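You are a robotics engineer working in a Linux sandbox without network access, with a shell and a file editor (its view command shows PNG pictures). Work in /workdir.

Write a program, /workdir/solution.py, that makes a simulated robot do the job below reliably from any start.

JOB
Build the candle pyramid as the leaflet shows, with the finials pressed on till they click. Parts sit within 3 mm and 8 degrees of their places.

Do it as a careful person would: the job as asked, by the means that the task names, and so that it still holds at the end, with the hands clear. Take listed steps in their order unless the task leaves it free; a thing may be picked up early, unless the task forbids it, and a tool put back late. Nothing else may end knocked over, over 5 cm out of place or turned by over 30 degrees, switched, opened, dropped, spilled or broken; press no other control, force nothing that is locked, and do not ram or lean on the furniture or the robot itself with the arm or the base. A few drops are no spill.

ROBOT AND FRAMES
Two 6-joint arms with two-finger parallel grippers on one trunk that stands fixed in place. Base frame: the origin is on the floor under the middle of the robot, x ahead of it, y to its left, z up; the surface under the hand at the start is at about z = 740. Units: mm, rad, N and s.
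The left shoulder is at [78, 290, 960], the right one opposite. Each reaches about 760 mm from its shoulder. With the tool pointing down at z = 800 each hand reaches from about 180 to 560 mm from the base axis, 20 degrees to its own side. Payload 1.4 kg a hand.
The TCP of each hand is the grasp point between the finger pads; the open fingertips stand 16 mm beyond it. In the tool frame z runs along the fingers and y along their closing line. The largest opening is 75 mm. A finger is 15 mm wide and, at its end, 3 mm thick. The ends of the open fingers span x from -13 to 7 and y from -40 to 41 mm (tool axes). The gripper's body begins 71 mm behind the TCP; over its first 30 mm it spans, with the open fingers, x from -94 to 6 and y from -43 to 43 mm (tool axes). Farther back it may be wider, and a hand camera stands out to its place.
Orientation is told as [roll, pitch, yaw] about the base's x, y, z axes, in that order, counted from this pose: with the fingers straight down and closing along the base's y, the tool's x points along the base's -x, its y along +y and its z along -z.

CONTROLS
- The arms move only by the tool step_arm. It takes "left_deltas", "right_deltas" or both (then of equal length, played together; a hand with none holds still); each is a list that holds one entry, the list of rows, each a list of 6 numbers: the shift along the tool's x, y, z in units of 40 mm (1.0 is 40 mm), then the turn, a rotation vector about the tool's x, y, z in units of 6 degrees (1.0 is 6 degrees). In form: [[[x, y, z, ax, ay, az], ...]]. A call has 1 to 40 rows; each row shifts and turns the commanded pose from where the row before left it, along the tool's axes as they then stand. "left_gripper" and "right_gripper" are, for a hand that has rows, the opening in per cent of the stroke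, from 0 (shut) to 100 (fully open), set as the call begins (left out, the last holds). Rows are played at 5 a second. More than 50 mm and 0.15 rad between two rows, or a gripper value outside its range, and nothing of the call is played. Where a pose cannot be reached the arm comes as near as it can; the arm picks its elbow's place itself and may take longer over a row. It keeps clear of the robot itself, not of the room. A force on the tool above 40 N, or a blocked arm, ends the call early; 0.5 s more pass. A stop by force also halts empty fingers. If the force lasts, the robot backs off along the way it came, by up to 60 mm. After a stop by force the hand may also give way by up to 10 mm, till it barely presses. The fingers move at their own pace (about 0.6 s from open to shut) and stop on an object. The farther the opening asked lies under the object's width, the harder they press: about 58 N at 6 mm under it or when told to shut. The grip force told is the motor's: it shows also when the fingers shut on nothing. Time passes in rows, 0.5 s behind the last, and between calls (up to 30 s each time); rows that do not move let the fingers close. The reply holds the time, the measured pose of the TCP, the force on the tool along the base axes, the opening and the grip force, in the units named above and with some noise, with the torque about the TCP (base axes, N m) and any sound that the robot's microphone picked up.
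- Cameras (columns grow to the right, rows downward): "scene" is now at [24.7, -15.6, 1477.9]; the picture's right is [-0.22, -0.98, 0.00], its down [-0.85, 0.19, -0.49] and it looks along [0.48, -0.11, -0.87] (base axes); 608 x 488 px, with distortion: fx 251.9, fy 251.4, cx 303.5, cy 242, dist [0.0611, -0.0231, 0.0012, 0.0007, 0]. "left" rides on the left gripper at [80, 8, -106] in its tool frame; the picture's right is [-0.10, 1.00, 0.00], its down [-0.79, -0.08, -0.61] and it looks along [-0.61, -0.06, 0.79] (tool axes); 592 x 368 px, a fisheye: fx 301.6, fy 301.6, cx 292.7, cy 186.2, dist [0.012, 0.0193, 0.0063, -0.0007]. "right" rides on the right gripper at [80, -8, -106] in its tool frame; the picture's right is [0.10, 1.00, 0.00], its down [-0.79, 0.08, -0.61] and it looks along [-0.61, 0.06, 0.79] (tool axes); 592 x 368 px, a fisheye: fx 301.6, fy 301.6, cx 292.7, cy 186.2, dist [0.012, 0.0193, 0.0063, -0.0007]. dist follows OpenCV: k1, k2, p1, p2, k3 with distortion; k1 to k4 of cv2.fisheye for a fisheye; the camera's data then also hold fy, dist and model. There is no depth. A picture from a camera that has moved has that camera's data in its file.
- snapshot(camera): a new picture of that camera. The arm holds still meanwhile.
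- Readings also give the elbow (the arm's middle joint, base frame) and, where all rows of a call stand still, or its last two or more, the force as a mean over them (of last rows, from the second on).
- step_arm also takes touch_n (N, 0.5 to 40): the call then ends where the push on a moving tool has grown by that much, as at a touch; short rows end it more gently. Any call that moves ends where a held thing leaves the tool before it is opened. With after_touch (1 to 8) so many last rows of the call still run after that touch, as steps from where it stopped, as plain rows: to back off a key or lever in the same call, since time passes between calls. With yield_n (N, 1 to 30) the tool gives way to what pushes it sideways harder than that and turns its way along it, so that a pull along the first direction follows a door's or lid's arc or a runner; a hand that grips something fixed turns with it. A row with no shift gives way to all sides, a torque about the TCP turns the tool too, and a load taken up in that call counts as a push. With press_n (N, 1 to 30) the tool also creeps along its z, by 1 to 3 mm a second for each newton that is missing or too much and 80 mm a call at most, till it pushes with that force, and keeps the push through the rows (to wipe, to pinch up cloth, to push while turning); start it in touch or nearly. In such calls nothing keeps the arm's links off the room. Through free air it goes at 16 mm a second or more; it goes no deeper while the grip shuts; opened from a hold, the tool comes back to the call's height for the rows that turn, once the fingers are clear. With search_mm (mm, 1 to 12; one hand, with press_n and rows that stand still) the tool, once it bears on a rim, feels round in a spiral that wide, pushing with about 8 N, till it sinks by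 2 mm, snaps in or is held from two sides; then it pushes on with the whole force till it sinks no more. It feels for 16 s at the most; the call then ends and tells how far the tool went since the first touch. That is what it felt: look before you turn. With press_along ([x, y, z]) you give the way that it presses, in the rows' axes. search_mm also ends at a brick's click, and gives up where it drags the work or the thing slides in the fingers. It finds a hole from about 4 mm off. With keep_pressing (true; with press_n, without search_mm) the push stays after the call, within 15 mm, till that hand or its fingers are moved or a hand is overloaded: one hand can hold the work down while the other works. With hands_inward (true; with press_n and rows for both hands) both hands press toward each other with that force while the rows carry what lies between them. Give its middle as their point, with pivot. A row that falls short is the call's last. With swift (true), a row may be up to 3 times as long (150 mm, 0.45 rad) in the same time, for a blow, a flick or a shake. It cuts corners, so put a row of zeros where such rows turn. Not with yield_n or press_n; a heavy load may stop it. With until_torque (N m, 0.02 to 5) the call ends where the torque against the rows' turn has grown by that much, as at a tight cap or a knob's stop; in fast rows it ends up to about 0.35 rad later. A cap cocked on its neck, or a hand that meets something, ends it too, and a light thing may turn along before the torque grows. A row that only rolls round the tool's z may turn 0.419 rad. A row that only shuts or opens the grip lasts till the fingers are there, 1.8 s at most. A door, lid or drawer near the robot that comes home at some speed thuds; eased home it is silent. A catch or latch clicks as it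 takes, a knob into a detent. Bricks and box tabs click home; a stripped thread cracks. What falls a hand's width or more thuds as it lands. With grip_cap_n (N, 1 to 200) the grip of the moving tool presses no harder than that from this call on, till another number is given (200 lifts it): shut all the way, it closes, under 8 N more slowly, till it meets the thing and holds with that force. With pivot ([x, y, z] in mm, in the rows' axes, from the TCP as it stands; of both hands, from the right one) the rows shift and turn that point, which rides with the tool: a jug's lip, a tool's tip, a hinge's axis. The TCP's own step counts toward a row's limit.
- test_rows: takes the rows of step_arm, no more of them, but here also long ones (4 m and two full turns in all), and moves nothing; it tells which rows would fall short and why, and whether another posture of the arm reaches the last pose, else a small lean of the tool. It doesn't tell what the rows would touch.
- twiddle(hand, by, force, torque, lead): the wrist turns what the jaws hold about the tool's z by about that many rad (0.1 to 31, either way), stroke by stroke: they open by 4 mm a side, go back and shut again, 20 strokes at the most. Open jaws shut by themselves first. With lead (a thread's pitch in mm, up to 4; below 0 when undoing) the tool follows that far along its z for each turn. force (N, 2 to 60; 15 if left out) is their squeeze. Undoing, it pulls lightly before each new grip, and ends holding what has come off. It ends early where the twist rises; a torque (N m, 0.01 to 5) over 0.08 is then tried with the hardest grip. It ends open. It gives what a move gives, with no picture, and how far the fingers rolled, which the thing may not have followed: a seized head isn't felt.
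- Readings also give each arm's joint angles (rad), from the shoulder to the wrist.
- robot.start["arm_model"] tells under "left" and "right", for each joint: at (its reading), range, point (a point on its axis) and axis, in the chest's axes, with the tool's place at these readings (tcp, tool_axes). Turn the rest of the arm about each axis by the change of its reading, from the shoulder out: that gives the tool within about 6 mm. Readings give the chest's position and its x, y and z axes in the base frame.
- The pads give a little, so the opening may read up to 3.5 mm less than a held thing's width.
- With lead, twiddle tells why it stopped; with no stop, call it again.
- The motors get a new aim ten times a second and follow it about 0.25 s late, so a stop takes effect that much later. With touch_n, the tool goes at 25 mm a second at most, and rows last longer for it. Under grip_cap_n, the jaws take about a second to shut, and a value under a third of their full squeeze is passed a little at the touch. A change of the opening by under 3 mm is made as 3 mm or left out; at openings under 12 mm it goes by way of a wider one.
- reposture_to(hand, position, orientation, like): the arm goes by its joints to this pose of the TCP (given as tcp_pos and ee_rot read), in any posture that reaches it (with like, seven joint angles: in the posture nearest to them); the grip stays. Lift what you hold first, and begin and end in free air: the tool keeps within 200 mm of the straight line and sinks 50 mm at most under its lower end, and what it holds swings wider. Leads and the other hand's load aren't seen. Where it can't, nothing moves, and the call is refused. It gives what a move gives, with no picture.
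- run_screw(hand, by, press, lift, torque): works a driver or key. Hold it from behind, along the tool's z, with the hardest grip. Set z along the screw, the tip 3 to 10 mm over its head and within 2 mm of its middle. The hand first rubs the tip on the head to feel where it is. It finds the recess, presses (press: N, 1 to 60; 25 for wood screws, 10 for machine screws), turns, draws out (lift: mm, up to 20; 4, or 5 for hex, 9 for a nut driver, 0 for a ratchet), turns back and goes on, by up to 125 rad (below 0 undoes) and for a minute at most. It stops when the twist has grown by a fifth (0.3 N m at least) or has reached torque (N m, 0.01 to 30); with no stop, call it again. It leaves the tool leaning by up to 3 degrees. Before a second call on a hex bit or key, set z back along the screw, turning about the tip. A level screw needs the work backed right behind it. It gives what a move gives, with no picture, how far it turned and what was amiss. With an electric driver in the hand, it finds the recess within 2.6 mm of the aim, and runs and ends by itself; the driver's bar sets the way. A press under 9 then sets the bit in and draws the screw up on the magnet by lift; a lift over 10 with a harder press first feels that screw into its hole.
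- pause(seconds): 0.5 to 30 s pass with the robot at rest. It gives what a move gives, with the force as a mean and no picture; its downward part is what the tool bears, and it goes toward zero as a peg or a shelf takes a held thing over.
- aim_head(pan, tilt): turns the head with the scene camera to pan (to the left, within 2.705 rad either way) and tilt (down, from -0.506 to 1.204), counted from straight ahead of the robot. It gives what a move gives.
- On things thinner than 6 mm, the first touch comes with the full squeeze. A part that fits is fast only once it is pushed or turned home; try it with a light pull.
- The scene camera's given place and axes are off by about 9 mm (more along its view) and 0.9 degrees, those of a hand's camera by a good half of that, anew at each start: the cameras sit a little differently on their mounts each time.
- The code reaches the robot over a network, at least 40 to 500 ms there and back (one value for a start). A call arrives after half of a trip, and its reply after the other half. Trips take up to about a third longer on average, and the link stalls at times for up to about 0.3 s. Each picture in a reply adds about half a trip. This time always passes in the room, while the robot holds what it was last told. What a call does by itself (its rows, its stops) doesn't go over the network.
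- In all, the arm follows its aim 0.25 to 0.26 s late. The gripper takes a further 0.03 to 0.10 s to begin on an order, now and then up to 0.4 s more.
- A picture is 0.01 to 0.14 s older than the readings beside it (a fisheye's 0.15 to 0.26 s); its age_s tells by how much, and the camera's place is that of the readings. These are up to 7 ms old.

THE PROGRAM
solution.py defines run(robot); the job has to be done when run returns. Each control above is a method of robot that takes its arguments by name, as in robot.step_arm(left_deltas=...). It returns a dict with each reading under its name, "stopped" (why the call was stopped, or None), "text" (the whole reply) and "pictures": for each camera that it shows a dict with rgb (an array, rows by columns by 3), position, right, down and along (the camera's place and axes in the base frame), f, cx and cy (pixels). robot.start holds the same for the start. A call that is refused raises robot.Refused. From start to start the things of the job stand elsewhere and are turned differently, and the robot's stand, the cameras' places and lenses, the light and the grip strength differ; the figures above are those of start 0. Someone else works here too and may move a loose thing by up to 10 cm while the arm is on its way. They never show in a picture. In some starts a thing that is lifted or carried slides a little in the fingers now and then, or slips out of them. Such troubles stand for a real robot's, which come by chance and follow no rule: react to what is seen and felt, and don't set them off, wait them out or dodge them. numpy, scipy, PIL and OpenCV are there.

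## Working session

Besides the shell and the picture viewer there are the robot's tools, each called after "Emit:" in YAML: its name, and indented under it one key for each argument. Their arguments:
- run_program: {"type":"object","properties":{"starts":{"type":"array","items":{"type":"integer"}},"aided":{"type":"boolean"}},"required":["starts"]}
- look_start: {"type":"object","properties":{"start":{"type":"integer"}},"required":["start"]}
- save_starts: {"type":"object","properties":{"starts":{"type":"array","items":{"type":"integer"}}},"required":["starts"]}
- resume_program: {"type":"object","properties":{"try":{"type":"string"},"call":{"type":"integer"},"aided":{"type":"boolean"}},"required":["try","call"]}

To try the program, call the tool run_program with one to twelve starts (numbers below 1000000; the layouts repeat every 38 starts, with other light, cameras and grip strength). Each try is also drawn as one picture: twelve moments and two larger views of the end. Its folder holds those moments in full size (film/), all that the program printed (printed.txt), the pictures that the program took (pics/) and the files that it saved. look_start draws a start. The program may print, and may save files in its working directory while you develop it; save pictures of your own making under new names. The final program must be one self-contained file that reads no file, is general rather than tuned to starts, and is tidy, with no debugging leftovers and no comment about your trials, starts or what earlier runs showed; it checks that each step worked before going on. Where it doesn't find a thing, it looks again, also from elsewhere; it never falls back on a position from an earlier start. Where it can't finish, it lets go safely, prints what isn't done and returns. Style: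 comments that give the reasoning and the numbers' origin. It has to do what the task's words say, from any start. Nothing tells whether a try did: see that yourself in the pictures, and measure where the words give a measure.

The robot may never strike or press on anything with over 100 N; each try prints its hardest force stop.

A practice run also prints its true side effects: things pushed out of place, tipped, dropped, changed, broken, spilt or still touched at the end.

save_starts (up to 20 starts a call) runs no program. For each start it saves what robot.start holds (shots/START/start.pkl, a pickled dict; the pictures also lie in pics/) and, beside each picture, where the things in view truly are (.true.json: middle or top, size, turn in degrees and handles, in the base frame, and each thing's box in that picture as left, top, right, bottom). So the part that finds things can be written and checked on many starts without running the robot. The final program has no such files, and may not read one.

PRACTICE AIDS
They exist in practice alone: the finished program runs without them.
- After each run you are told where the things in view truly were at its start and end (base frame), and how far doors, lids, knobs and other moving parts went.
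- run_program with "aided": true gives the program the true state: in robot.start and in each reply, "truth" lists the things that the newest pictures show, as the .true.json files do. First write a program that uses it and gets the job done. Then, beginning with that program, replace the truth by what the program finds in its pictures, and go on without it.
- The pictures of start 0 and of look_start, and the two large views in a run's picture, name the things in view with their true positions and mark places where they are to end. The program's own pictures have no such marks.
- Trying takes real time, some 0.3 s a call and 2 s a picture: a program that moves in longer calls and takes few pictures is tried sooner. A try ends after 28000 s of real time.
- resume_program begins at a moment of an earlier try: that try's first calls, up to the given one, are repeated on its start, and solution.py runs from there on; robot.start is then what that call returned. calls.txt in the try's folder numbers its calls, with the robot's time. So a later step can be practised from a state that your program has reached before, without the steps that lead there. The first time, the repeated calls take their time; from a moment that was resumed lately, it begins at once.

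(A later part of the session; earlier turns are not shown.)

```bash
cd /workdir && ls && wc -l src/*.py && cat src/p1*.py src/p2*.py
```

```text
a1.py
a2.py
a3.py
a4.py
a4b.py
a5.py
a6.py
all4.sh
cam.py
d2.py
dev.py
ed.py
exp.py
exp_job.py
ins.py
kin.py
kin_test.py
lay.py
lg.sh
lk.py
mall.sh
mk.sh
mock.py
mock2.py
mock_more.py
opt.py
pics
rp.py
rs.py
runs
shots
solution.py
src
st.py
start0
synth.py
t1.py
t10.py
t11.py
t12.py
t2.py
t3.py
t4.py
t5.py
t6.py
t7.py
t8.py
t9.py
tmp
xlib.py
xlib2.py
    37 src/dev_job.py
    16 src/dev_rec.py
   164 src/p1_frames.py
   260 src/p2_shapes.py
   337 src/p3_vision.py
   302 src/p4_arm.py
   267 src/p5_survey.py
   230 src/p6_plan.py
   295 src/p7_hands.py
   337 src/p8_job.py
  2245 total
"""Builds the candle pyramid in the order of its leaflet.

The arms are soft and their readings are off by degrees, while the fits leave about a
millimetre. So the program first calibrates each arm on the pyramid's base, keeps a model
of every part, and lines each part up with its seat by fitting both outlines in the
pictures of the hands. Lengths are in mm and angles in rad, unless a name says degrees.
"""
import itertools

import cv2
import numpy as np
from scipy import ndimage
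from scipy.optimize import least_squares
from scipy.spatial import ConvexHull, cKDTree
from scipy.spatial.transform import Rotation

TABLE = 740.0
UP = np.array([0.0, 0.0, 1.0])
DEG = np.pi / 180


class Trouble(Exception):
    """A step did not work; the text says what was seen or felt."""


class Changed(Trouble):
    """Something on the bench is no longer where it was."""


# ---------------------------------------------------------------- frames

# Most of these take one pose or a whole array of them.

def frame(position=(0, 0, 0), rotation=np.eye(3)):
    pose = np.zeros(np.broadcast_shapes(np.shape(position)[:-1], rotation.shape[:-2]) + (4, 4))
    pose[..., :3, :3], pose[..., :3, 3], pose[..., 3, 3] = rotation, position, 1
    return pose


def turn(vector):
    return cv2.Rodrigues(np.array(vector, float))[0]


def turn_in_plane(i, j, angle):
    rotation = np.zeros(np.shape(angle) + (3, 3)) + np.eye(3)
    rotation[..., i, i] = rotation[..., j, j] = np.cos(angle)
    rotation[..., j, i], rotation[..., i, j] = np.sin(angle), -np.sin(angle)
    return rotation


def turn_x(angle):
    return turn_in_plane(1, 2, angle)


def turn_y(angle):
    return turn_in_plane(2, 0, angle)


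def turn_z(angle):
    return turn_in_plane(0, 1, angle)


def turn_vector(rotation):
    return Rotation.from_matrix(rotation).as_rotvec()


def turn_between(a, b):
    """The shortest turn that takes direction a to direction b."""
    axis = np.cross(a, b)
    sine = np.linalg.norm(axis)
    return turn(axis / (sine + 1e-12) * np.arctan2(sine, a @ b))


def twist(vector):
    return frame(vector[:3], turn(vector[3:]))


def twist_of(pose):
    return np.concatenate([pose[..., :3, 3], turn_vector(pose[..., :3, :3])], -1)


def inverse(pose):
    back = pose[..., :3, :3].swapaxes(-1, -2)
    return frame(-(back @ pose[..., :3, 3:])[..., 0], back)


def moved(pose, points):
    """The points under one pose, or a list of points under each of many poses."""
    shift = pose[:3, 3] if pose.ndim == 2 else pose[..., None, :3, 3]
    return points @ pose[..., :3, :3].swapaxes(-1, -2) + shift


def shifted(pose, shift):
    return frame(pose[..., :3, 3] + shift, pose[..., :3, :3])


def adjoint(pose):
    """Takes a small twist from a pose's own axes to those that the pose is given in."""
    rotation = pose[:3, :3]
    return np.block([[rotation, np.cross(pose[:3, 3], rotation.T).T], [np.zeros((3, 3)), rotation]])


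def unit(vectors):
    return vectors / (np.linalg.norm(vectors, axis=-1, keepdims=True) + 1e-12)


def level(angle):
    """The level direction (or directions) of that bearing."""
    return np.stack([np.cos(angle), np.sin(angle), 0 * angle], -1)


def bearing(vector):
    return np.arctan2(vector[..., 1], vector[..., 0])


def wrapped(angle, period=2 * np.pi):
    return (angle + period / 2) % period - period / 2


def tilt_of(pose):
    return np.arccos(np.clip(pose[2, 2], -1, 1))


def attitude(heading, lean):
    """Tool axes with a level closing line and the fingers leaning toward the heading."""
    return turn_z(heading) @ turn_y(-lean) @ np.diag([-1.0, 1.0, -1.0])


def sigmas(across, up, tilt, spin):
    """One sigma of a pose: level and upright shift in mm, tilt and spin in degrees."""
    return np.array([across, across, up, tilt * DEG, tilt * DEG, spin * DEG])


FIXED = np.zeros(6)


class Node:
    """A pose within its parent's, with the slack (one sigma, parent's axes) that a look may take up."""

    def __init__(self, local, slack, parent=None):
        self.local, self.slack, self.parent = local, np.array(slack, float), parent

    @property
    def pose(self):
        return self.local if self.parent is None else self.parent.pose @ self.local

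    @property
    def place(self):
        return self.pose[:3, 3].copy()

    def chain(self):
        return [self] + (self.parent.chain() if self.parent else [])

    def hang(self, parent, pose, slack):
        self.parent, self.slack = parent, np.array(slack, float)
        self.local = pose if parent is None else inverse(parent.pose) @ pose

    def adjust(self, step):
        self.local = frame(self.local[:3, 3] + step[:3], turn(step[3:]) @ self.local[:3, :3])

    def slack_frame(self):
        return frame(self.place, self.parent.pose[:3, :3] if self.parent else np.eye(3))


# ---------------------------------------------------------------- shapes

# Each colour as log(red / green), log(blue / green) and log(brightness), counted from the
# bench's green, then the spread of each. They were sampled on the parts in pictures.
COLOURS = {
    "bench": (0.00, 0.00, -0.15, 0.05, 0.06, 0.55),
    "maple": (0.24, -0.08, 0.40, 0.05, 0.06, 0.40),
    "beech": (0.32, -0.14, 0.30, 0.05, 0.06, 0.40),
    "cherry": (0.59, -0.19, 0.00, 0.10, 0.08, 0.40),
    "walnut": (0.34, -0.04, -0.30, 0.08, 0.06, 0.35),
    "red": (1.05, 0.00, -0.25, 0.20, 0.12, 0.45),
    "fir": (-0.24, -0.28, -0.25, 0.12, 0.10, 0.45),
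    "brass": (0.40, -0.48, -0.15, 0.09, 0.18, 0.50),
    "steel": (0.19, 0.02, -0.05, 0.05, 0.07, 0.50),
    "hand": (0.17, 0.08, -0.50, 0.07, 0.07, 0.50),
    "paper": (0.19, 0.07, 0.80, 0.04, 0.06, 0.30),
    "grey": (0.12, 0.16, 0.10, 0.04, 0.05, 0.30),
}
COLOUR_NAMES = list(COLOURS)


class Lathe:
    """A turned solid, upright at (x, y), from its profile of (height, radius) pairs."""

    def __init__(self, colour, profile, at=(0, 0)):
        self.colour, self.at = colour, np.array([at[0], at[1], 0.0])
        closed = np.array([(profile[0][0], 0)] + profile + [(profile[-1][0], 0)], float)
        self.z, self.r = closed.T
        self.rise, self.flare = np.diff(self.z), np.diff(self.r)
        self.walls = np.flatnonzero(self.rise > 0)

    def outline(self, eye, spacing):
        """Points of the outline as seen from the eye, with tangents and outward directions."""
        eye = eye - self.at
        normals = unit(np.c_[self.rise, -self.flare])
        for i in self.walls:
            # Rays graze a cone where cos(angle from the eye) = its radius at eye level / distance.
            cosine = (self.r[i] + self.flare[i] / self.rise[i] * (eye[2] - self.z[i])) / np.hypot(*eye[:2])
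            count = round(np.hypot(self.rise[i], self.flare[i]) / spacing)
            if abs(cosine) < 1 and count:
                share = (np.arange(count)[:, None] + 0.5) / count
                for out in level(bearing(eye) + np.arccos(cosine) * np.array([-1, 1])):
                    along = out * self.flare[i] + UP * self.rise[i]
                    yield self.at + out * self.r[i] + UP * self.z[i] + share * along, along, out
        for i in range(1, len(self.z) - 1):
            below, above = normals[i - 1], normals[i]
            if below[0] * above[1] - below[1] * above[0] > 0.05:
                out = ring_directions(self.r[i], spacing)
                points = out * self.r[i] + UP * self.z[i]
                sight = np.c_[((eye - points) * out).sum(1), eye[2] - points[:, 2]]
                rim = (sight @ below) * (sight @ above) < 0
                mean = below + above
                yield self.at + points[rim], np.cross(UP, out[rim]), out[rim] * mean[0] + UP * mean[1]

    def hides(self, points, eye, margin):
        """Which of the points lie behind or in the solid, grown by the margin."""
        i = self.walls
        start, ray = (points - self.at)[:, None], (eye - points)[:, None] + 1e-9
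        pad = max(margin, -0.05)
        ends = np.stack([self.z[i] - pad - start[..., 2], self.z[i + 1] + pad - start[..., 2]]) / ray[..., 2]
        first, last = np.maximum(ends.min(0), 0), np.minimum(ends.max(0), 1)
        slope = self.flare[i] / self.rise[i]
        radius, growth = self.r[i] + margin + slope * (start[..., 2] - self.z[i]), slope * ray[..., 2]
        a = (ray[..., :2] ** 2).sum(-1) - growth ** 2
        b = (start * ray)[..., :2].sum(-1) - radius * growth
        t = np.stack([first, last, np.clip(-b / (a + 1e-9), first, last)])
        widest = np.maximum(self.r[i], self.r[i + 1]) + margin
        off_axis = np.hypot(start[..., 0] + t * ray[..., 0], start[..., 1] + t * ray[..., 1])
        return ((off_axis < np.minimum(radius + t * growth, widest)).any(0) & (first < last)).any(1)

    def distance(self, points):
        x, y, z = (points - self.at).T
        out, up = np.hypot(x, y)[:, None] - self.r[:-1], z[:, None] - self.z[:-1]
        share = np.clip((out * self.flare + up * self.rise) / (self.flare ** 2 + self.rise ** 2), 0, 1)
        inside = np.hypot(x, y) < np.interp(z, self.z, self.r, 0, 0)
        return np.hypot(out - share * self.flare, up - share * self.rise).min(1) * (1 - 2 * inside)

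    def skin(self, spacing):
        heights = np.unique(np.r_[self.z, np.arange(self.z[0], self.z[-1], spacing)])
        rings = list(zip(self.z, self.r)) + list(zip(heights, np.interp(heights, self.z, self.r)))
        rings += [(self.z[0], r) for r in np.arange(spacing, self.r[1], spacing)]
        return self.at + np.vstack([ring_directions(r, spacing, 6) * r + UP * z for z, r in set(rings)])


def ring_directions(radius, spacing, fewest=14):
    count = int(np.clip(2 * np.pi * radius / spacing, fewest, 90))
    return level(np.arange(count) * 2 * np.pi / count)


class Block:
    """The convex solid around some corners. Each seam lists corners where it merges into another."""

    def __init__(self, colour, corners, seams=()):
        self.colour, self.corners = colour, np.array(corners, float)
        hull = ConvexHull(self.corners)
        self.normals, self.offsets, self.faces = hull.equations[:, :3], hull.equations[:, 3], hull.simplices
        edges = [(f, g, *np.delete(self.faces[f], k)) for (f, k), g in np.ndenumerate(hull.neighbors) if f < g]
        self.edges = np.array([edge for edge in edges if not any(set(edge[2:]) <= set(seam) for seam in seams)])

    def outline(self, eye, spacing):
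        facing = self.normals @ eye + self.offsets > 0
        for f, g, a, b in self.edges[facing[self.edges[:, 0]] != facing[self.edges[:, 1]]]:
            along = self.corners[b] - self.corners[a]
            count = round(np.linalg.norm(along) / spacing / 2)
            share = (np.arange(count)[:, None] + 0.5) / max(count, 1)
            yield self.corners[a] + share * along, along, self.normals[f] + self.normals[g]

    def hides(self, points, eye, margin):
        height = points @ self.normals.T + self.offsets - margin
        rate = (eye - points) @ self.normals.T + 1e-12
        first = np.where(rate < 0, -height / rate, 0).max(1).clip(0)
        return first < np.where(rate > 0, -height / rate, 1).min(1).clip(None, 1)

    def distance(self, points):
        return (points @ self.normals.T + self.offsets).max(1)

    def skin(self, spacing):
        points = []
        for a, b, c in self.corners[self.faces]:
            n = int(2 * max(np.linalg.norm([b - a, c - a], axis=1)) / spacing) + 1
            points += [a + (b - a) * i / n + (c - a) * j / n for i in range(n + 1) for j in range(n + 1 - i)]
        points = np.array(points)
        return np.r_[self.corners, points[np.unique(points // spacing, axis=0, return_index=True)[1]]]


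def box(colour, xs, ys, zs):
    return Block(colour, list(itertools.product(xs, ys, zs)))


class Hole:
    """The mouth of a hole in a level face of the given colour."""

    def __init__(self, colour, centre, radius):
        self.colour, self.centre, self.radius = colour, np.array(centre, float), radius

    def outline(self, eye, spacing):
        if unit(eye - self.centre)[2] > 0.25:
            out = ring_directions(self.radius, spacing)
            yield self.centre + out * self.radius, np.cross(UP, out), -out


class Shape:
    """Solids and holes in a part's own frame: the origin under its foot, z along its axis.

    It looks the same so many times (repeats) in a turn about z, or at any angle if that is 0.
    If it can lie on its side, lying is how many degrees its axis then is from upright.
    """

    def __init__(self, name, solids, holes=(), repeats=0, lying=0):
        self.name, self.solids, self.holes, self.repeats, self.lying = name, solids, list(holes), repeats, lying * DEG
        self.skins = [solid.skin(np.clip(np.ptp(solid.skin(30.0), axis=0).max() / 20, 2.5, 9)) for solid in solids]
        self.skin = np.vstack(self.skins)
        self.height = self.skin[:, 2].max()
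        self.radius = np.hypot(*self.skin[:, :2].T).max()
        self.middle = (self.skin.min(0) + self.skin.max(0)) / 2
        self.reach = np.linalg.norm(self.skin - self.middle, axis=1).max()
        self.is_small = self.reach < 35

    def outline(self, eye, spacing):
        """Rows of point, tangent, outward direction and the number of the colour inside."""
        rows = [np.zeros((0, 10))]
        for piece in self.solids + self.holes:
            for vectors in piece.outline(eye, spacing):
                colour = np.full((len(vectors[0]), 1), COLOUR_NAMES.index(piece.colour))
                rows.append(np.hstack([*np.broadcast_arrays(*vectors), colour]))
        rows = np.vstack(rows)
        return rows[~self.hides(rows[:, :3], eye, -0.3)]

    def hides(self, points, eye, margin):
        return np.any([solid.hides(points, eye, margin) for solid in self.solids], axis=0)

    def distance(self, points):
        return np.min([solid.distance(points) for solid in self.solids], axis=0)

    def resting(self, tilt=0.0, height=0.0):
        """Its pose at that tilt on a level face, with its middle over the origin."""
        rotation = turn_y(tilt)
        return frame([-(rotation @ self.middle)[0], 0, height - (self.skin @ rotation[2]).min()], rotation)

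    def rests(self, height=0.0):
        return [self.resting(0, height)] + [self.resting(self.lying, height)] * (self.lying > 0)


def four(radius, degrees, height=0.0):
    return level((degrees + 90 * np.arange(4)) * DEG) * radius + UP * height


def vane(angle):
    outline = [(17, 5.3), (71.4, 17.2), (84.8, 10.1)]
    corners = np.array([(x, side * y, z) for x, y in outline for side in (-1, 1) for z in (-1, 1)])
    return Block("maple", moved(frame(UP * 14.2, turn_z(angle) @ turn_x(30 * DEG)), corners))


# The parts were measured by fitting these outlines to many close pictures, and with the gripper.
PILLAR_HOLES, CUPS, TREE_HOLES = four(58, 45, 20), four(80, 0, 20), four(30, 0, 8)
BASE = Shape("base", [Lathe("walnut", [(0, 92.5), (1.5, 95), (5.2, 95), (10.3, 91.7), (12.7, 93.7), (19.2, 93.7), (20, 92)]),
                      Lathe("brass", [(20, 15.9), (23.2, 15.9), (23.2, 2.8), (30, 2.8), (31, 2)])]
             + [Lathe("brass", [(20, 10.25), (30.5, 10.25)], cup) for cup in CUPS],
             [Hole("walnut", hole, 5.2) for hole in PILLAR_HOLES], repeats=4)
TURNTABLE = Shape("turntable", [Lathe("maple", [(0, 42.6), (1, 42.9), (7.8, 42.9), (7.8, 8.9), (25.8, 8.9), (26.8, 8.3)])],
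                  [Hole("maple", hole, 3.2) for hole in [*TREE_HOLES, UP * 26.8]], repeats=4)
CROWN = Shape("crown", [Lathe("cherry", [(0, 65.1), (6.2, 70.1), (7, 70.1), (9, 68.6), (9, 15.8), (25, 15.8)])],
              [Hole("cherry", hole, 4.2) for hole in four(58, 45, 9)] + [Hole("cherry", UP * 25, 3.5)], repeats=4)
WHEEL = Shape("vane wheel", [Lathe("cherry", [(0, 16.8), (22.8, 16.8), (26.8, 8.9), (42, 8.9), (46, 6.6)])]
              + [vane(45 * DEG * k) for k in range(8)], repeats=8)
PILLAR = Shape("pillar", [Lathe("maple", [
    (0, 4), (1, 5), (12, 5), (12, 9), (23.1, 9), (27.2, 6.6), (30.1, 8.1), (34.8, 6.4), (46, 8.7), (55.6, 9), (79, 7.2),
    (98.2, 5.9), (102.8, 8), (106.5, 5.8), (110.8, 9), (122, 9), (122, 4), (138, 4), (139, 3)])], lying=90)
CANDLE = Shape("candle", [Lathe("red", [(0, 6.3), (1, 6.95), (57.8, 6.95), (62.2, 4.7), (65.7, 1.1)])], lying=90)
TREE = Shape("tree", [Lathe("maple", [(0, 2.4), (0.7, 3), (7.2, 3)]), Lathe("fir", [
    (7.2, 5.5), (12.4, 10.4), (21.3, 10.4), (28.6, 6.7), (29.5, 9), (40, 4.3), (40.4, 6.4), (54.3, 0.8)])], lying=101)
FINIAL = Shape("finial", [Lathe("walnut", [
    (0, 8.8), (10.6, 8.8), (13.5, 5.5), (17.4, 7.7), (21.8, 7.9), (26.7, 5.1), (30.8, 1.2)])], lying=95)
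SHAFT = Shape("fan shaft", [Lathe("steel", [(0, 2.3), (0.8, 2.95), (128.4, 2.95)]),
                            Lathe("walnut", [(128.4, 5.7), (130.4, 7.9), (147.2, 7.9), (148.6, 6.9)]),
                            Lathe("steel", [(148.6, 2.95), (161.2, 2.95), (162, 2.3)])], lying=88)
WIDE_RACK = Shape("wide rack", [box("beech", (-50.5, 50.5), (-95.7, 95.7), (0, 25))], repeats=2)
LONG_RACK = Shape("long rack", [box("beech", (-22.6, 22.6), (-118.5, 118.5), (0, 25))], repeats=2)
LEAFLET = Shape("leaflet", [Block("paper", [(x + back, y, z) for x, z in ((0, 0), (111, 275)) for y in (-210, 210)
                                            for back in (0, 3)])], repeats=1)
CUP = Shape("cup", [Lathe("brass", [(0, 10.25), (10.5, 10.25)])])
BAR = Shape("bar", [box("beech", (-15, 15), (-22.6, 22.6), (0, 25))], repeats=2)
SLEEVE = Shape("sleeve", [Lathe("brass", [(25, 5), (51, 5)])])


def finger(side):
    """A finger with its pad at y = 0: cross-sections from its tip on, and the web behind them."""
    cuts = np.array([[(6.8, 0, 16), (6.8, 2.6, 16), (-4.2, 0, 16), (-4.2, 2.6, 16)],
                     [(6.7, 0.8, -10.6), (6.7, 7.5, -10.6), (-17.5, 0, 1.6), (-17.5, 7, 1.6)],
                     [(7, 1, -52.4), (7, 22.5, -47.1), (-48.5, 2.2, -32.7), (-48.5, 15, -32.7)],
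                     [(7, 1, -70), (8.3, 25, -70), (-48, 1, -70), (-48, 25, -70)]]) * [1, side, 1]
    web = np.array([(-93, 3, -49), (-93, 14, -49), (-94, 3, -70), (-94, 25, -70)]) * [1, side, 1]
    return ([Block("hand", np.r_[cuts[k], cuts[k + 1]], [range(4 * (k > 0)), range(4, 8)]) for k in range(3)]
            + [Block("hand", np.r_[cuts[2, 2:], cuts[3, 2:], web], [range(4)])])


FINGERS = [Shape("finger", finger(side)) for side in (-1, 1)]
PALM = Shape("palm", [box("hand", (-97, 9), (-48, 48), (-90, -61))])
# What a hand's own camera does not see: the gripper's end block and motor, the camera and its stalk.
WRIST = Shape("wrist", [box("hand", (-97, -72), (-30, 30), (-110, -90)), Lathe("hand", [(-200, 31), (-90, 31)], (-44, 0)),
                        box("hand", (74, 100), (-21, 21), (-131, -105)), box("hand", (-15, 74), (-16, 16), (-131, -115))])
# The robot's own plate, and the pedestal on it that an arm stands on.
PLATE_FRONT, PLATE_TOP = 151, 850
PEDESTAL = Shape("pedestal", [Lathe("hand", [(0, 62), (245, 62)])])


class Thing(Node):
    def __init__(self, shape, local, slack, parent=None):
        super().__init__(local, slack, parent)
        self.shape = shape

    @property
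    def middle(self):
        return moved(self.pose, self.shape.middle)

    @property
    def top(self):
        return moved(self.pose, self.shape.skin)[:, 2].max()
```

```bash
cd /workdir && cat src/p4*.py
```

```text
# ---------------------------------------------------------------- arms

# Lengths and ranges follow from the robot's arm model. The joints are, in this order: swivel,
# shoulder, elbow, wrist, sideways wrist and roll, signed so that both arms are alike.
LINKS, KINK = np.array([264.0, np.hypot(60, 245), 74.0]), np.arctan2(60, 245)
TOOL = np.array([44.0, 0.0, 166.4])
# The elbow is kept bent: near straight, the least error in an aim swings it far, or flips it.
LOWEST = np.array([-2.0, -1.535, KINK + 0.3, -1.535, -1.535, -2.059])
HIGHEST = np.array([2.0, 2.059, 3.0, 1.535, 1.535, 2.059])


def slopes(angles):
    """How far upper arm, forearm and wrist link lean from straight up."""
    return np.cumsum(angles[..., 1:4], -1) - [0, KINK, 0]


def skeleton(angles):
    """The elbow and the two wrist joints, counted from the arm's root."""
    out, up = (np.cumsum(LINKS * part(slopes(angles)), -1)[..., None] for part in (np.sin, np.cos))
    return (20 + out) * level(angles[..., :1]) + up * UP


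def tool_pose(angles):
    rotation = turn_z(angles[..., 0]) @ turn_y(slopes(angles)[..., 2]) @ turn_x(angles[..., 4]) @ turn_z(angles[..., 5])
    return frame(skeleton(angles)[..., 2, :] + rotation @ TOOL, rotation)


def tool_angles(pose):
    """The inverse of tool_pose. Out of reach, the elbow comes out straight, which is past its range."""
    joint = pose[..., :3, 3] - pose[..., :3, :3] @ TOOL
    swivel = bearing(joint)
    rest = turn_z(-swivel) @ pose[..., :3, :3]
    slope = np.arctan2(rest[..., 0, 2], rest[..., 2, 2]) % (2 * np.pi)
    out = np.hypot(joint[..., 0], joint[..., 1]) - 20 - LINKS[2] * np.sin(slope)
    up = joint[..., 2] - LINKS[2] * np.cos(slope)
    bend = np.arccos(np.clip((out ** 2 + up ** 2 - LINKS[:2] @ LINKS[:2]) / (2 * LINKS[0] * LINKS[1]), -1, 1))
    shoulder = np.arctan2(out, up) - np.arctan2(LINKS[1] * np.sin(bend), LINKS[0] + LINKS[1] * np.cos(bend))
    return np.stack([swivel, shoulder, bend + KINK, slope - shoulder - bend - KINK,
                     -np.arcsin(rest[..., 1, 2].clip(-1, 1)), np.arctan2(rest[..., 1, 0], rest[..., 1, 1])], -1)


def leeway(angles):
    """How far the joints are from the ends of their ranges, at the least."""
    return np.minimum(angles - LOWEST, HIGHEST - angles).min(-1)


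def weight_levers(angles):
    """About how the hand's weight loads each joint, scaled to a range of order one."""
    sines = np.sin(slopes(angles))
    wrist = (LINKS[2] + 80 * np.cos(angles[..., 4])) * sines[..., 2]
    elbow = wrist + LINKS[1] * sines[..., 1]
    shoulder = elbow + LINKS[0] * sines[..., 0]
    sideways = np.sin(angles[..., 4]) * np.cos(slopes(angles)[..., 2])
    return np.stack([0 * wrist, (shoulder - 350) / 400, elbow / 250 - 1, wrist / 150, sideways, 0 * wrist], -1)


def between(start, end, count):
    return start + (end - start) * np.arange(1, count + 1)[:, None] / count


def strides(start, end, length, angle):
    """How many steps of at most that length and turn the tool needs between two sets of joint angles."""
    poses = tool_pose(np.linspace(start, end, 7))
    steps = twist_of(inverse(poses[:-1]) @ poses[1:]).reshape(-1, 2, 3)
    return int((6 * np.linalg.norm(steps, axis=2) / [length, angle]).max()) + 1


class Calibration:
    """What an arm's readings get wrong, as numbers in units of their usual size."""
    SIZES = np.r_[np.array([1.5, 1.5, 1.5, 4, 2.5, 3]) * DEG,   # zero of each joint
                  np.full(4, 0.7 * DEG),                        # sag of the four loaded joints
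                  np.full(3, 0.001),                            # play of the wrist's joints
                  12, 12, 5,                                    # place of the arm's root
                  sigmas(1, 3, 0.25, 0.1)]                      # the tool, where its camera sees it
    USUAL_PLAY = np.array([3.3, 0, 0, 2.2, 2.2, 1.5]) / 1000

    def __init__(self, side, numbers):
        self.numbers = numbers
        self.zeros, sag, play, root, seat = np.split(numbers * self.SIZES, [6, 10, 13, 16])
        self.sag, self.play = np.r_[0, sag, 0], self.USUAL_PLAY + np.r_[0, 0, 0, play]
        self.root, self.seat = root + [60, 300 * side, 960], twist(seat)

    def pose(self, angles):
        return shifted(tool_pose(angles + self.zeros + self.sag * weight_levers(angles)), self.root) @ self.seat

    def angles(self, pose):
        true = tool_angles(shifted(pose @ inverse(self.seat), -self.root))
        angles = true - self.zeros
        angles -= self.sag * weight_levers(angles - self.sag * weight_levers(angles))
        return np.where(true[..., 2:3] > KINK + 1e-3, angles, true)


class Stopped(Trouble):
    """The robot ended a move before its last row."""


class Arm(Node):
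    """One arm. As a node it is the true pose of its tool, as well as that is known.

    A joint moves only while its aim leads it by more than its friction allows. So a joint that
    is to move gets that lead, and one that is to stay gets too little, which locks it. What is
    read is the motor, which has play; so a locked motor is still held to a known side of its play.
    """
    STIFFNESS = np.array([80, 80, 80, 10, 10, 10]) * 1000.0     # N mm / rad, from pushes on the bench
    HOLD = np.array([0.6, 0, 0, 0.25, 0.5, 0.5])                # of the friction; weight does it for the others
    LOADED = np.array([0, 0.88, 0.7, 0.3, 0, 0])                # how friction grows with the weight's lever
    GIVE = 0.25                                                 # mm / N by which the readings sink under a push
    SCATTER = 0.6                                               # mm by which the robot misses each new aim

    def __init__(self, robot, name):
        super().__init__(np.eye(4), sigmas(2.5, 2, 0.3, 0.3))
        self.robot, self.name, self.side = robot, name, 1 if name == "left" else -1
        self.calibration = Calibration(self.side, np.zeros(len(Calibration.SIZES)))
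        # The camera's nominal seat, as the robot's description gives it.
        self.mount = frame([80, 8 * self.side, -106], turn_z((90 + 5.6 * self.side) * DEG) @ turn_x(-37.66 * DEG))
        self.fingers = [Thing(shape, np.eye(4), FIXED, self) for shape in FINGERS]
        self.hand = self.fingers + [Thing(PALM, np.eye(4), FIXED, self)]
        self.parked = np.array([0.7 * self.side, 0.1, 1.65, 1.2, 0, 0])
        self.held, self.clicked = None, False
        self.trim = np.eye(4)
        self.sense = np.ones(6)     # to which side of its play each motor is held
        # For each joint: the lead at which it rests unloaded, and the further lead that friction takes.
        self.leads = np.c_[np.zeros(6), [0.0135, 0.026, 0.019, 0.022, 0.022, 0.017]]
        self.doubt = np.tile(np.diag([0.005, 0.005]) ** 2, (6, 1, 1))
        self.read(robot.start)
        self.aim = self.motors

    def motors_in(self, reply):
        """The joint readings, sharpened with the tool's pose, which is told in finer steps."""
        told, flip = reply[self.name + "_joint angles"], -self.side
        angles = np.array([flip * told[0], told[1], told[3], told[4], flip * (told[5] - np.pi / 2), flip * told[6]])
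        rotation = Rotation.from_euler("xyz", reply[self.name + "_ee_rot"]).as_matrix() @ attitude(0, 0)
        pose = frame(np.subtract(reply[self.name + "_tcp_pos"], [60, 300 * self.side, 960]), rotation)
        misfits = twist_of(inverse(pose) @ tool_pose(angles + 1e-5 * np.eye(7, 6))) / np.repeat([0.1, 0.001], 3)
        rates = np.r_[(misfits[:6] - misfits[6]).T / 1e-5, np.eye(6) / 0.0006]
        return angles - np.linalg.lstsq(rates, np.r_[misfits[6], np.zeros(6)], rcond=None)[0]

    def read(self, reply):
        self.motors = self.motors_in(reply)
        self.opening = reply[self.name + "_opening"]
        for side, finger in zip((-1, 1), self.fingers):
            finger.local = frame([0, side * self.opening / 2, 0])
        self.local = self.pose_at(self.angles)

    @property
    def angles(self):
        return self.motors - self.calibration.play * self.sense

    def is_parked(self):
        return np.abs(self.angles - self.parked).max() < 0.1

    def pose_at(self, angles):
        pose = self.calibration.pose(angles)
        return frame(pose[..., :3, 3] + self.trim[:3, 3], self.trim[:3, :3] @ pose[..., :3, :3])

    def angles_at(self, pose):
        return self.calibration.angles(frame(pose[..., :3, 3] - self.trim[:3, 3], self.trim[:3, :3].T @ pose[..., :3, :3]))

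    def keep_trim(self):
        """Keeps what a look has changed in the tool's pose, for the moves near here."""
        plain = self.calibration.pose(self.angles)
        self.trim = frame(self.local[:3, 3] - plain[:3, 3], self.local[:3, :3] @ plain[:3, :3].T)

    def drop_trim(self):
        self.trim = np.eye(4)
        self.local = self.pose_at(self.angles)

    def rates(self, point):
        """How a point that rides with the tool moves with each joint, in mm / rad."""
        places = moved(self.pose_at(self.angles + 1e-5 * np.eye(6)), moved(inverse(self.pose), point)[None])
        return (places[:, 0] - point).T / 1e-5

    def play(self, aims, opening=None):
        """Sends aims for the joints as rows, split where a row would be over the robot's limits."""
        rows = [self.aim]
        for aim in np.clip(aims, LOWEST + 0.003, HIGHEST - 0.003):
            rows.extend(between(rows[-1], aim, strides(rows[-1], aim, 48, 0.145)))
        poses = tool_pose(np.array(rows))
        deltas = (twist_of(inverse(poses[:-1]) @ poses[1:]) / np.repeat([40, 6 * DEG], 3)).round(7)
        grip = {} if opening is None else {self.name + "_gripper": float(np.clip(opening / 0.75, 0, 100))}
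        for first in range(0, len(deltas), 40):
            reply = self.robot.step_arm(**{self.name + "_deltas": [deltas[first:first + 40].tolist()]}, **grip)
            self.clicked |= any(sound in str(reply.get("heard")) for sound in ("snap", "click"))
            if reply.get("heard") or reply["stopped"]: note(" HEARD", reply.get("heard"), reply["stopped"])  #DEV
            if reply["stopped"] or "as far as the arm can" in reply["text"]:
                self.read(reply)
                self.aim = self.motors.copy()
                self.doubt[:, 0, 0] += 0.03 ** 2
                raise Stopped(f"the {self.name} arm stopped: {reply['stopped'] or 'a row fell short'}")
        self.aim = rows[-1]
        self.read(reply)

    def scatter(self):
        """By how much each joint misses: its share of the robot's scatter, and its own stick and slip."""
        steps = tool_angles(shifted(tool_pose(self.angles), 0.01 * np.eye(3))) - self.angles
        return np.hypot(np.linalg.norm(steps, axis=0) * self.SCATTER / 0.01, 0.0015)

    def follow(self, path, opening=None, learn=True):
        """Moves the joints through a path, a row to each point. Contact would spoil the learning."""
        start = here = self.angles
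        rest, hold, way, aims = self.leads[:, 0], self.HOLD * self.sense, np.zeros(6), []
        for goal in path:
            way = np.where(np.abs(goal - here) > 0.001, np.sign(goal - here), way)
            here = np.where(way * (goal - here) > 0, goal, here)
            friction = self.leads[:, 1] * self.loading(here)
            if not aims:
                # A first row takes up the play and most of the friction, so that all joints set off together.
                aims.append(start + rest + friction * np.where(way, 0.75 * way, hold))
            aims.append(here + rest + friction * np.where(way, way, hold))
        self.play(aims + [aims[-1], here + rest + friction * hold], opening)
        self.doubt += np.diag([0.002, 0.003]) ** 2 * (np.abs(here - start).max() + 0.03)
        if learn:
            self.learn(aims[-1], way * self.loading(here))

    def loading(self, angles):
        return 1 + self.LOADED * weight_levers(angles)

    def learn(self, aim, way):
        """A Kalman step on the leads of the joints that have just been sent that way."""
        scatter = self.scatter()
        for joint in np.flatnonzero(way):
            rate = np.array([1, way[joint]])
            spread = np.sqrt(rate @ self.doubt[joint] @ rate + scatter[joint] ** 2)
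            gain = self.doubt[joint] @ rate / spread ** 2
            self.leads[joint] += gain * np.clip(aim[joint] - self.angles[joint] - rate @ self.leads[joint], -3 * spread, 3 * spread)
            self.doubt[joint] -= np.outer(gain, rate @ self.doubt[joint])

    def sweep(self, goal, opening=None):
        """Moves briskly to a set of joint angles. There the motors are held the way they bear the hand's weight."""
        start = self.angles
        heights = moved(tool_pose(goal + self.calibration.zeros + 1e-3 * np.eye(7, 6)), np.array([[-25, 0, -100]]))[:, 0, 2]
        self.sense = np.where(heights[:6] > heights[6] - 1e-9, 1, -1)
        shares = np.cumsum([0.35, 0.7] + [1] * max(strides(start, goal, 36, 0.11) - 2, 0) + [0.65, 0.3, 0.1])
        self.follow(start + (goal - start) * shares[:, None] / shares[-1], opening)

    def glide(self, goal, stride=10.0, **options):
        """Moves the tool in a straight line, by that many mm a row, and eases in at the end."""
        step = twist_of(inverse(self.pose) @ goal)
        shares = np.cumsum([1] * int(max(np.linalg.norm(step[:3]) / stride, np.linalg.norm(step[3:]) / 0.05)) + [0.7, 0.3])
        path = self.angles_at(self.pose @ np.array([twist(step * share / shares[-1]) for share in shares]))
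        if leeway(path).min() < -0.01:
            raise Trouble(f"the {self.name} arm does not reach")
        self.follow(path, **options)

    def settle(self, goal, point, within, along=1.3, askew=1.2 * DEG):
        """Nudges the tool till a point that rides with it is within so many mm of where the goal puts it.

        Along the shoulder's arc it may be off by more, since the shoulder is what lowers it in the end.
        """
        point, boost = moved(inverse(self.pose), point), np.zeros(6)
        for attempt in range(14):
            miss = moved(goal, point) - moved(self.pose, point)
            tilt = turn_vector(self.pose[:3, :3] @ goal[:3, :3].T)
            if attempt < 8 and (np.linalg.norm(tilt) > 1.3 * askew or np.linalg.norm(miss) > 6):
                self.follow(between(self.angles, self.angles_at(goal), 3))
                continue
            arc = unit(self.rates(moved(self.pose, point))[:, 1])
            if np.linalg.norm(np.cross(miss, arc)) < within and abs(miss @ arc) < max(within, along):
                break
            step, before = self.nudge(goal, moved(self.pose, point), within, along, askew), self.angles
            self.follow(between(before, before + step + np.sign(step) * boost, 2))
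            boost = np.where(np.abs(self.angles - before) < 0.0007, boost + 0.0008, 0) * (step != 0)
        note("    settle", attempt, miss, tilt / DEG)  #DEV

    def nudge(self, goal, point, within, along, askew):
        """The step of the shoulder and two more joints that mends the miss with the least scatter and tilt."""
        miss, rates = moved(goal @ inverse(self.pose), point) - point, self.rates(point)
        tilt, arc = turn_vector(self.pose[:3, :3] @ goal[:3, :3].T), unit(rates[:, 1])
        axes = turn_vector(self.pose_at(self.angles + 1e-5 * np.eye(6))[:, :3, :3] @ self.pose[:3, :3].T) / 1e-5
        levers = np.linalg.norm(np.cross(rates.T, arc), axis=1)
        scatter, choices = self.scatter() * np.hypot(levers, 0.3 * arc @ rates), []
        for pair in itertools.combinations((0, 2, 3, 4, 5), 2):
            step = np.zeros(6)
            step[[1, *pair]] = np.linalg.lstsq(rates[:, [1, *pair]], miss, rcond=1e-6)[0]
            step[np.abs(step) * levers < 0.6 * within] = 0
            rest = (miss - rates @ step) @ arc
            step[1] = rest / np.linalg.norm(rates[:, 1])
            cost = (scatter[step != 0] ** 2).sum() + ((miss - rates @ step) ** 2).sum()
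            cost += (np.linalg.norm(tilt + step @ axes) / askew) ** 4
            step[1] *= abs(rest) > 0.7 * along
            choices.append((cost, np.sign(step) * np.maximum(np.abs(step), 0.0011)))
        return min(choices, key=lambda choice: choice[0])[1]

    def dip(self, depth, point):
        """Lowers the point by the shoulder alone, since one joint cannot stray from its arc."""
        self.follow(between(self.angles, self.angles - np.eye(6)[1] * depth / self.rates(point)[2, 1], 3), learn=False)

    def relax(self):
        self.follow([self.angles], learn=False)

    def grip(self, opening):
        self.play([self.aim] * 4, opening)

    def push(self, force, point):
        """Pushes straight down at a point with that force, through the joints' stiffness."""
        torques = self.rates(point).T @ (-force * UP)
        lead = torques / self.STIFFNESS
        friction = self.leads[:, 1] * self.loading(self.angles)
        aim = self.motors + self.leads[:, 0] + lead + np.clip(lead, -friction, friction)
        self.play(between(self.aim, aim, 4))
```

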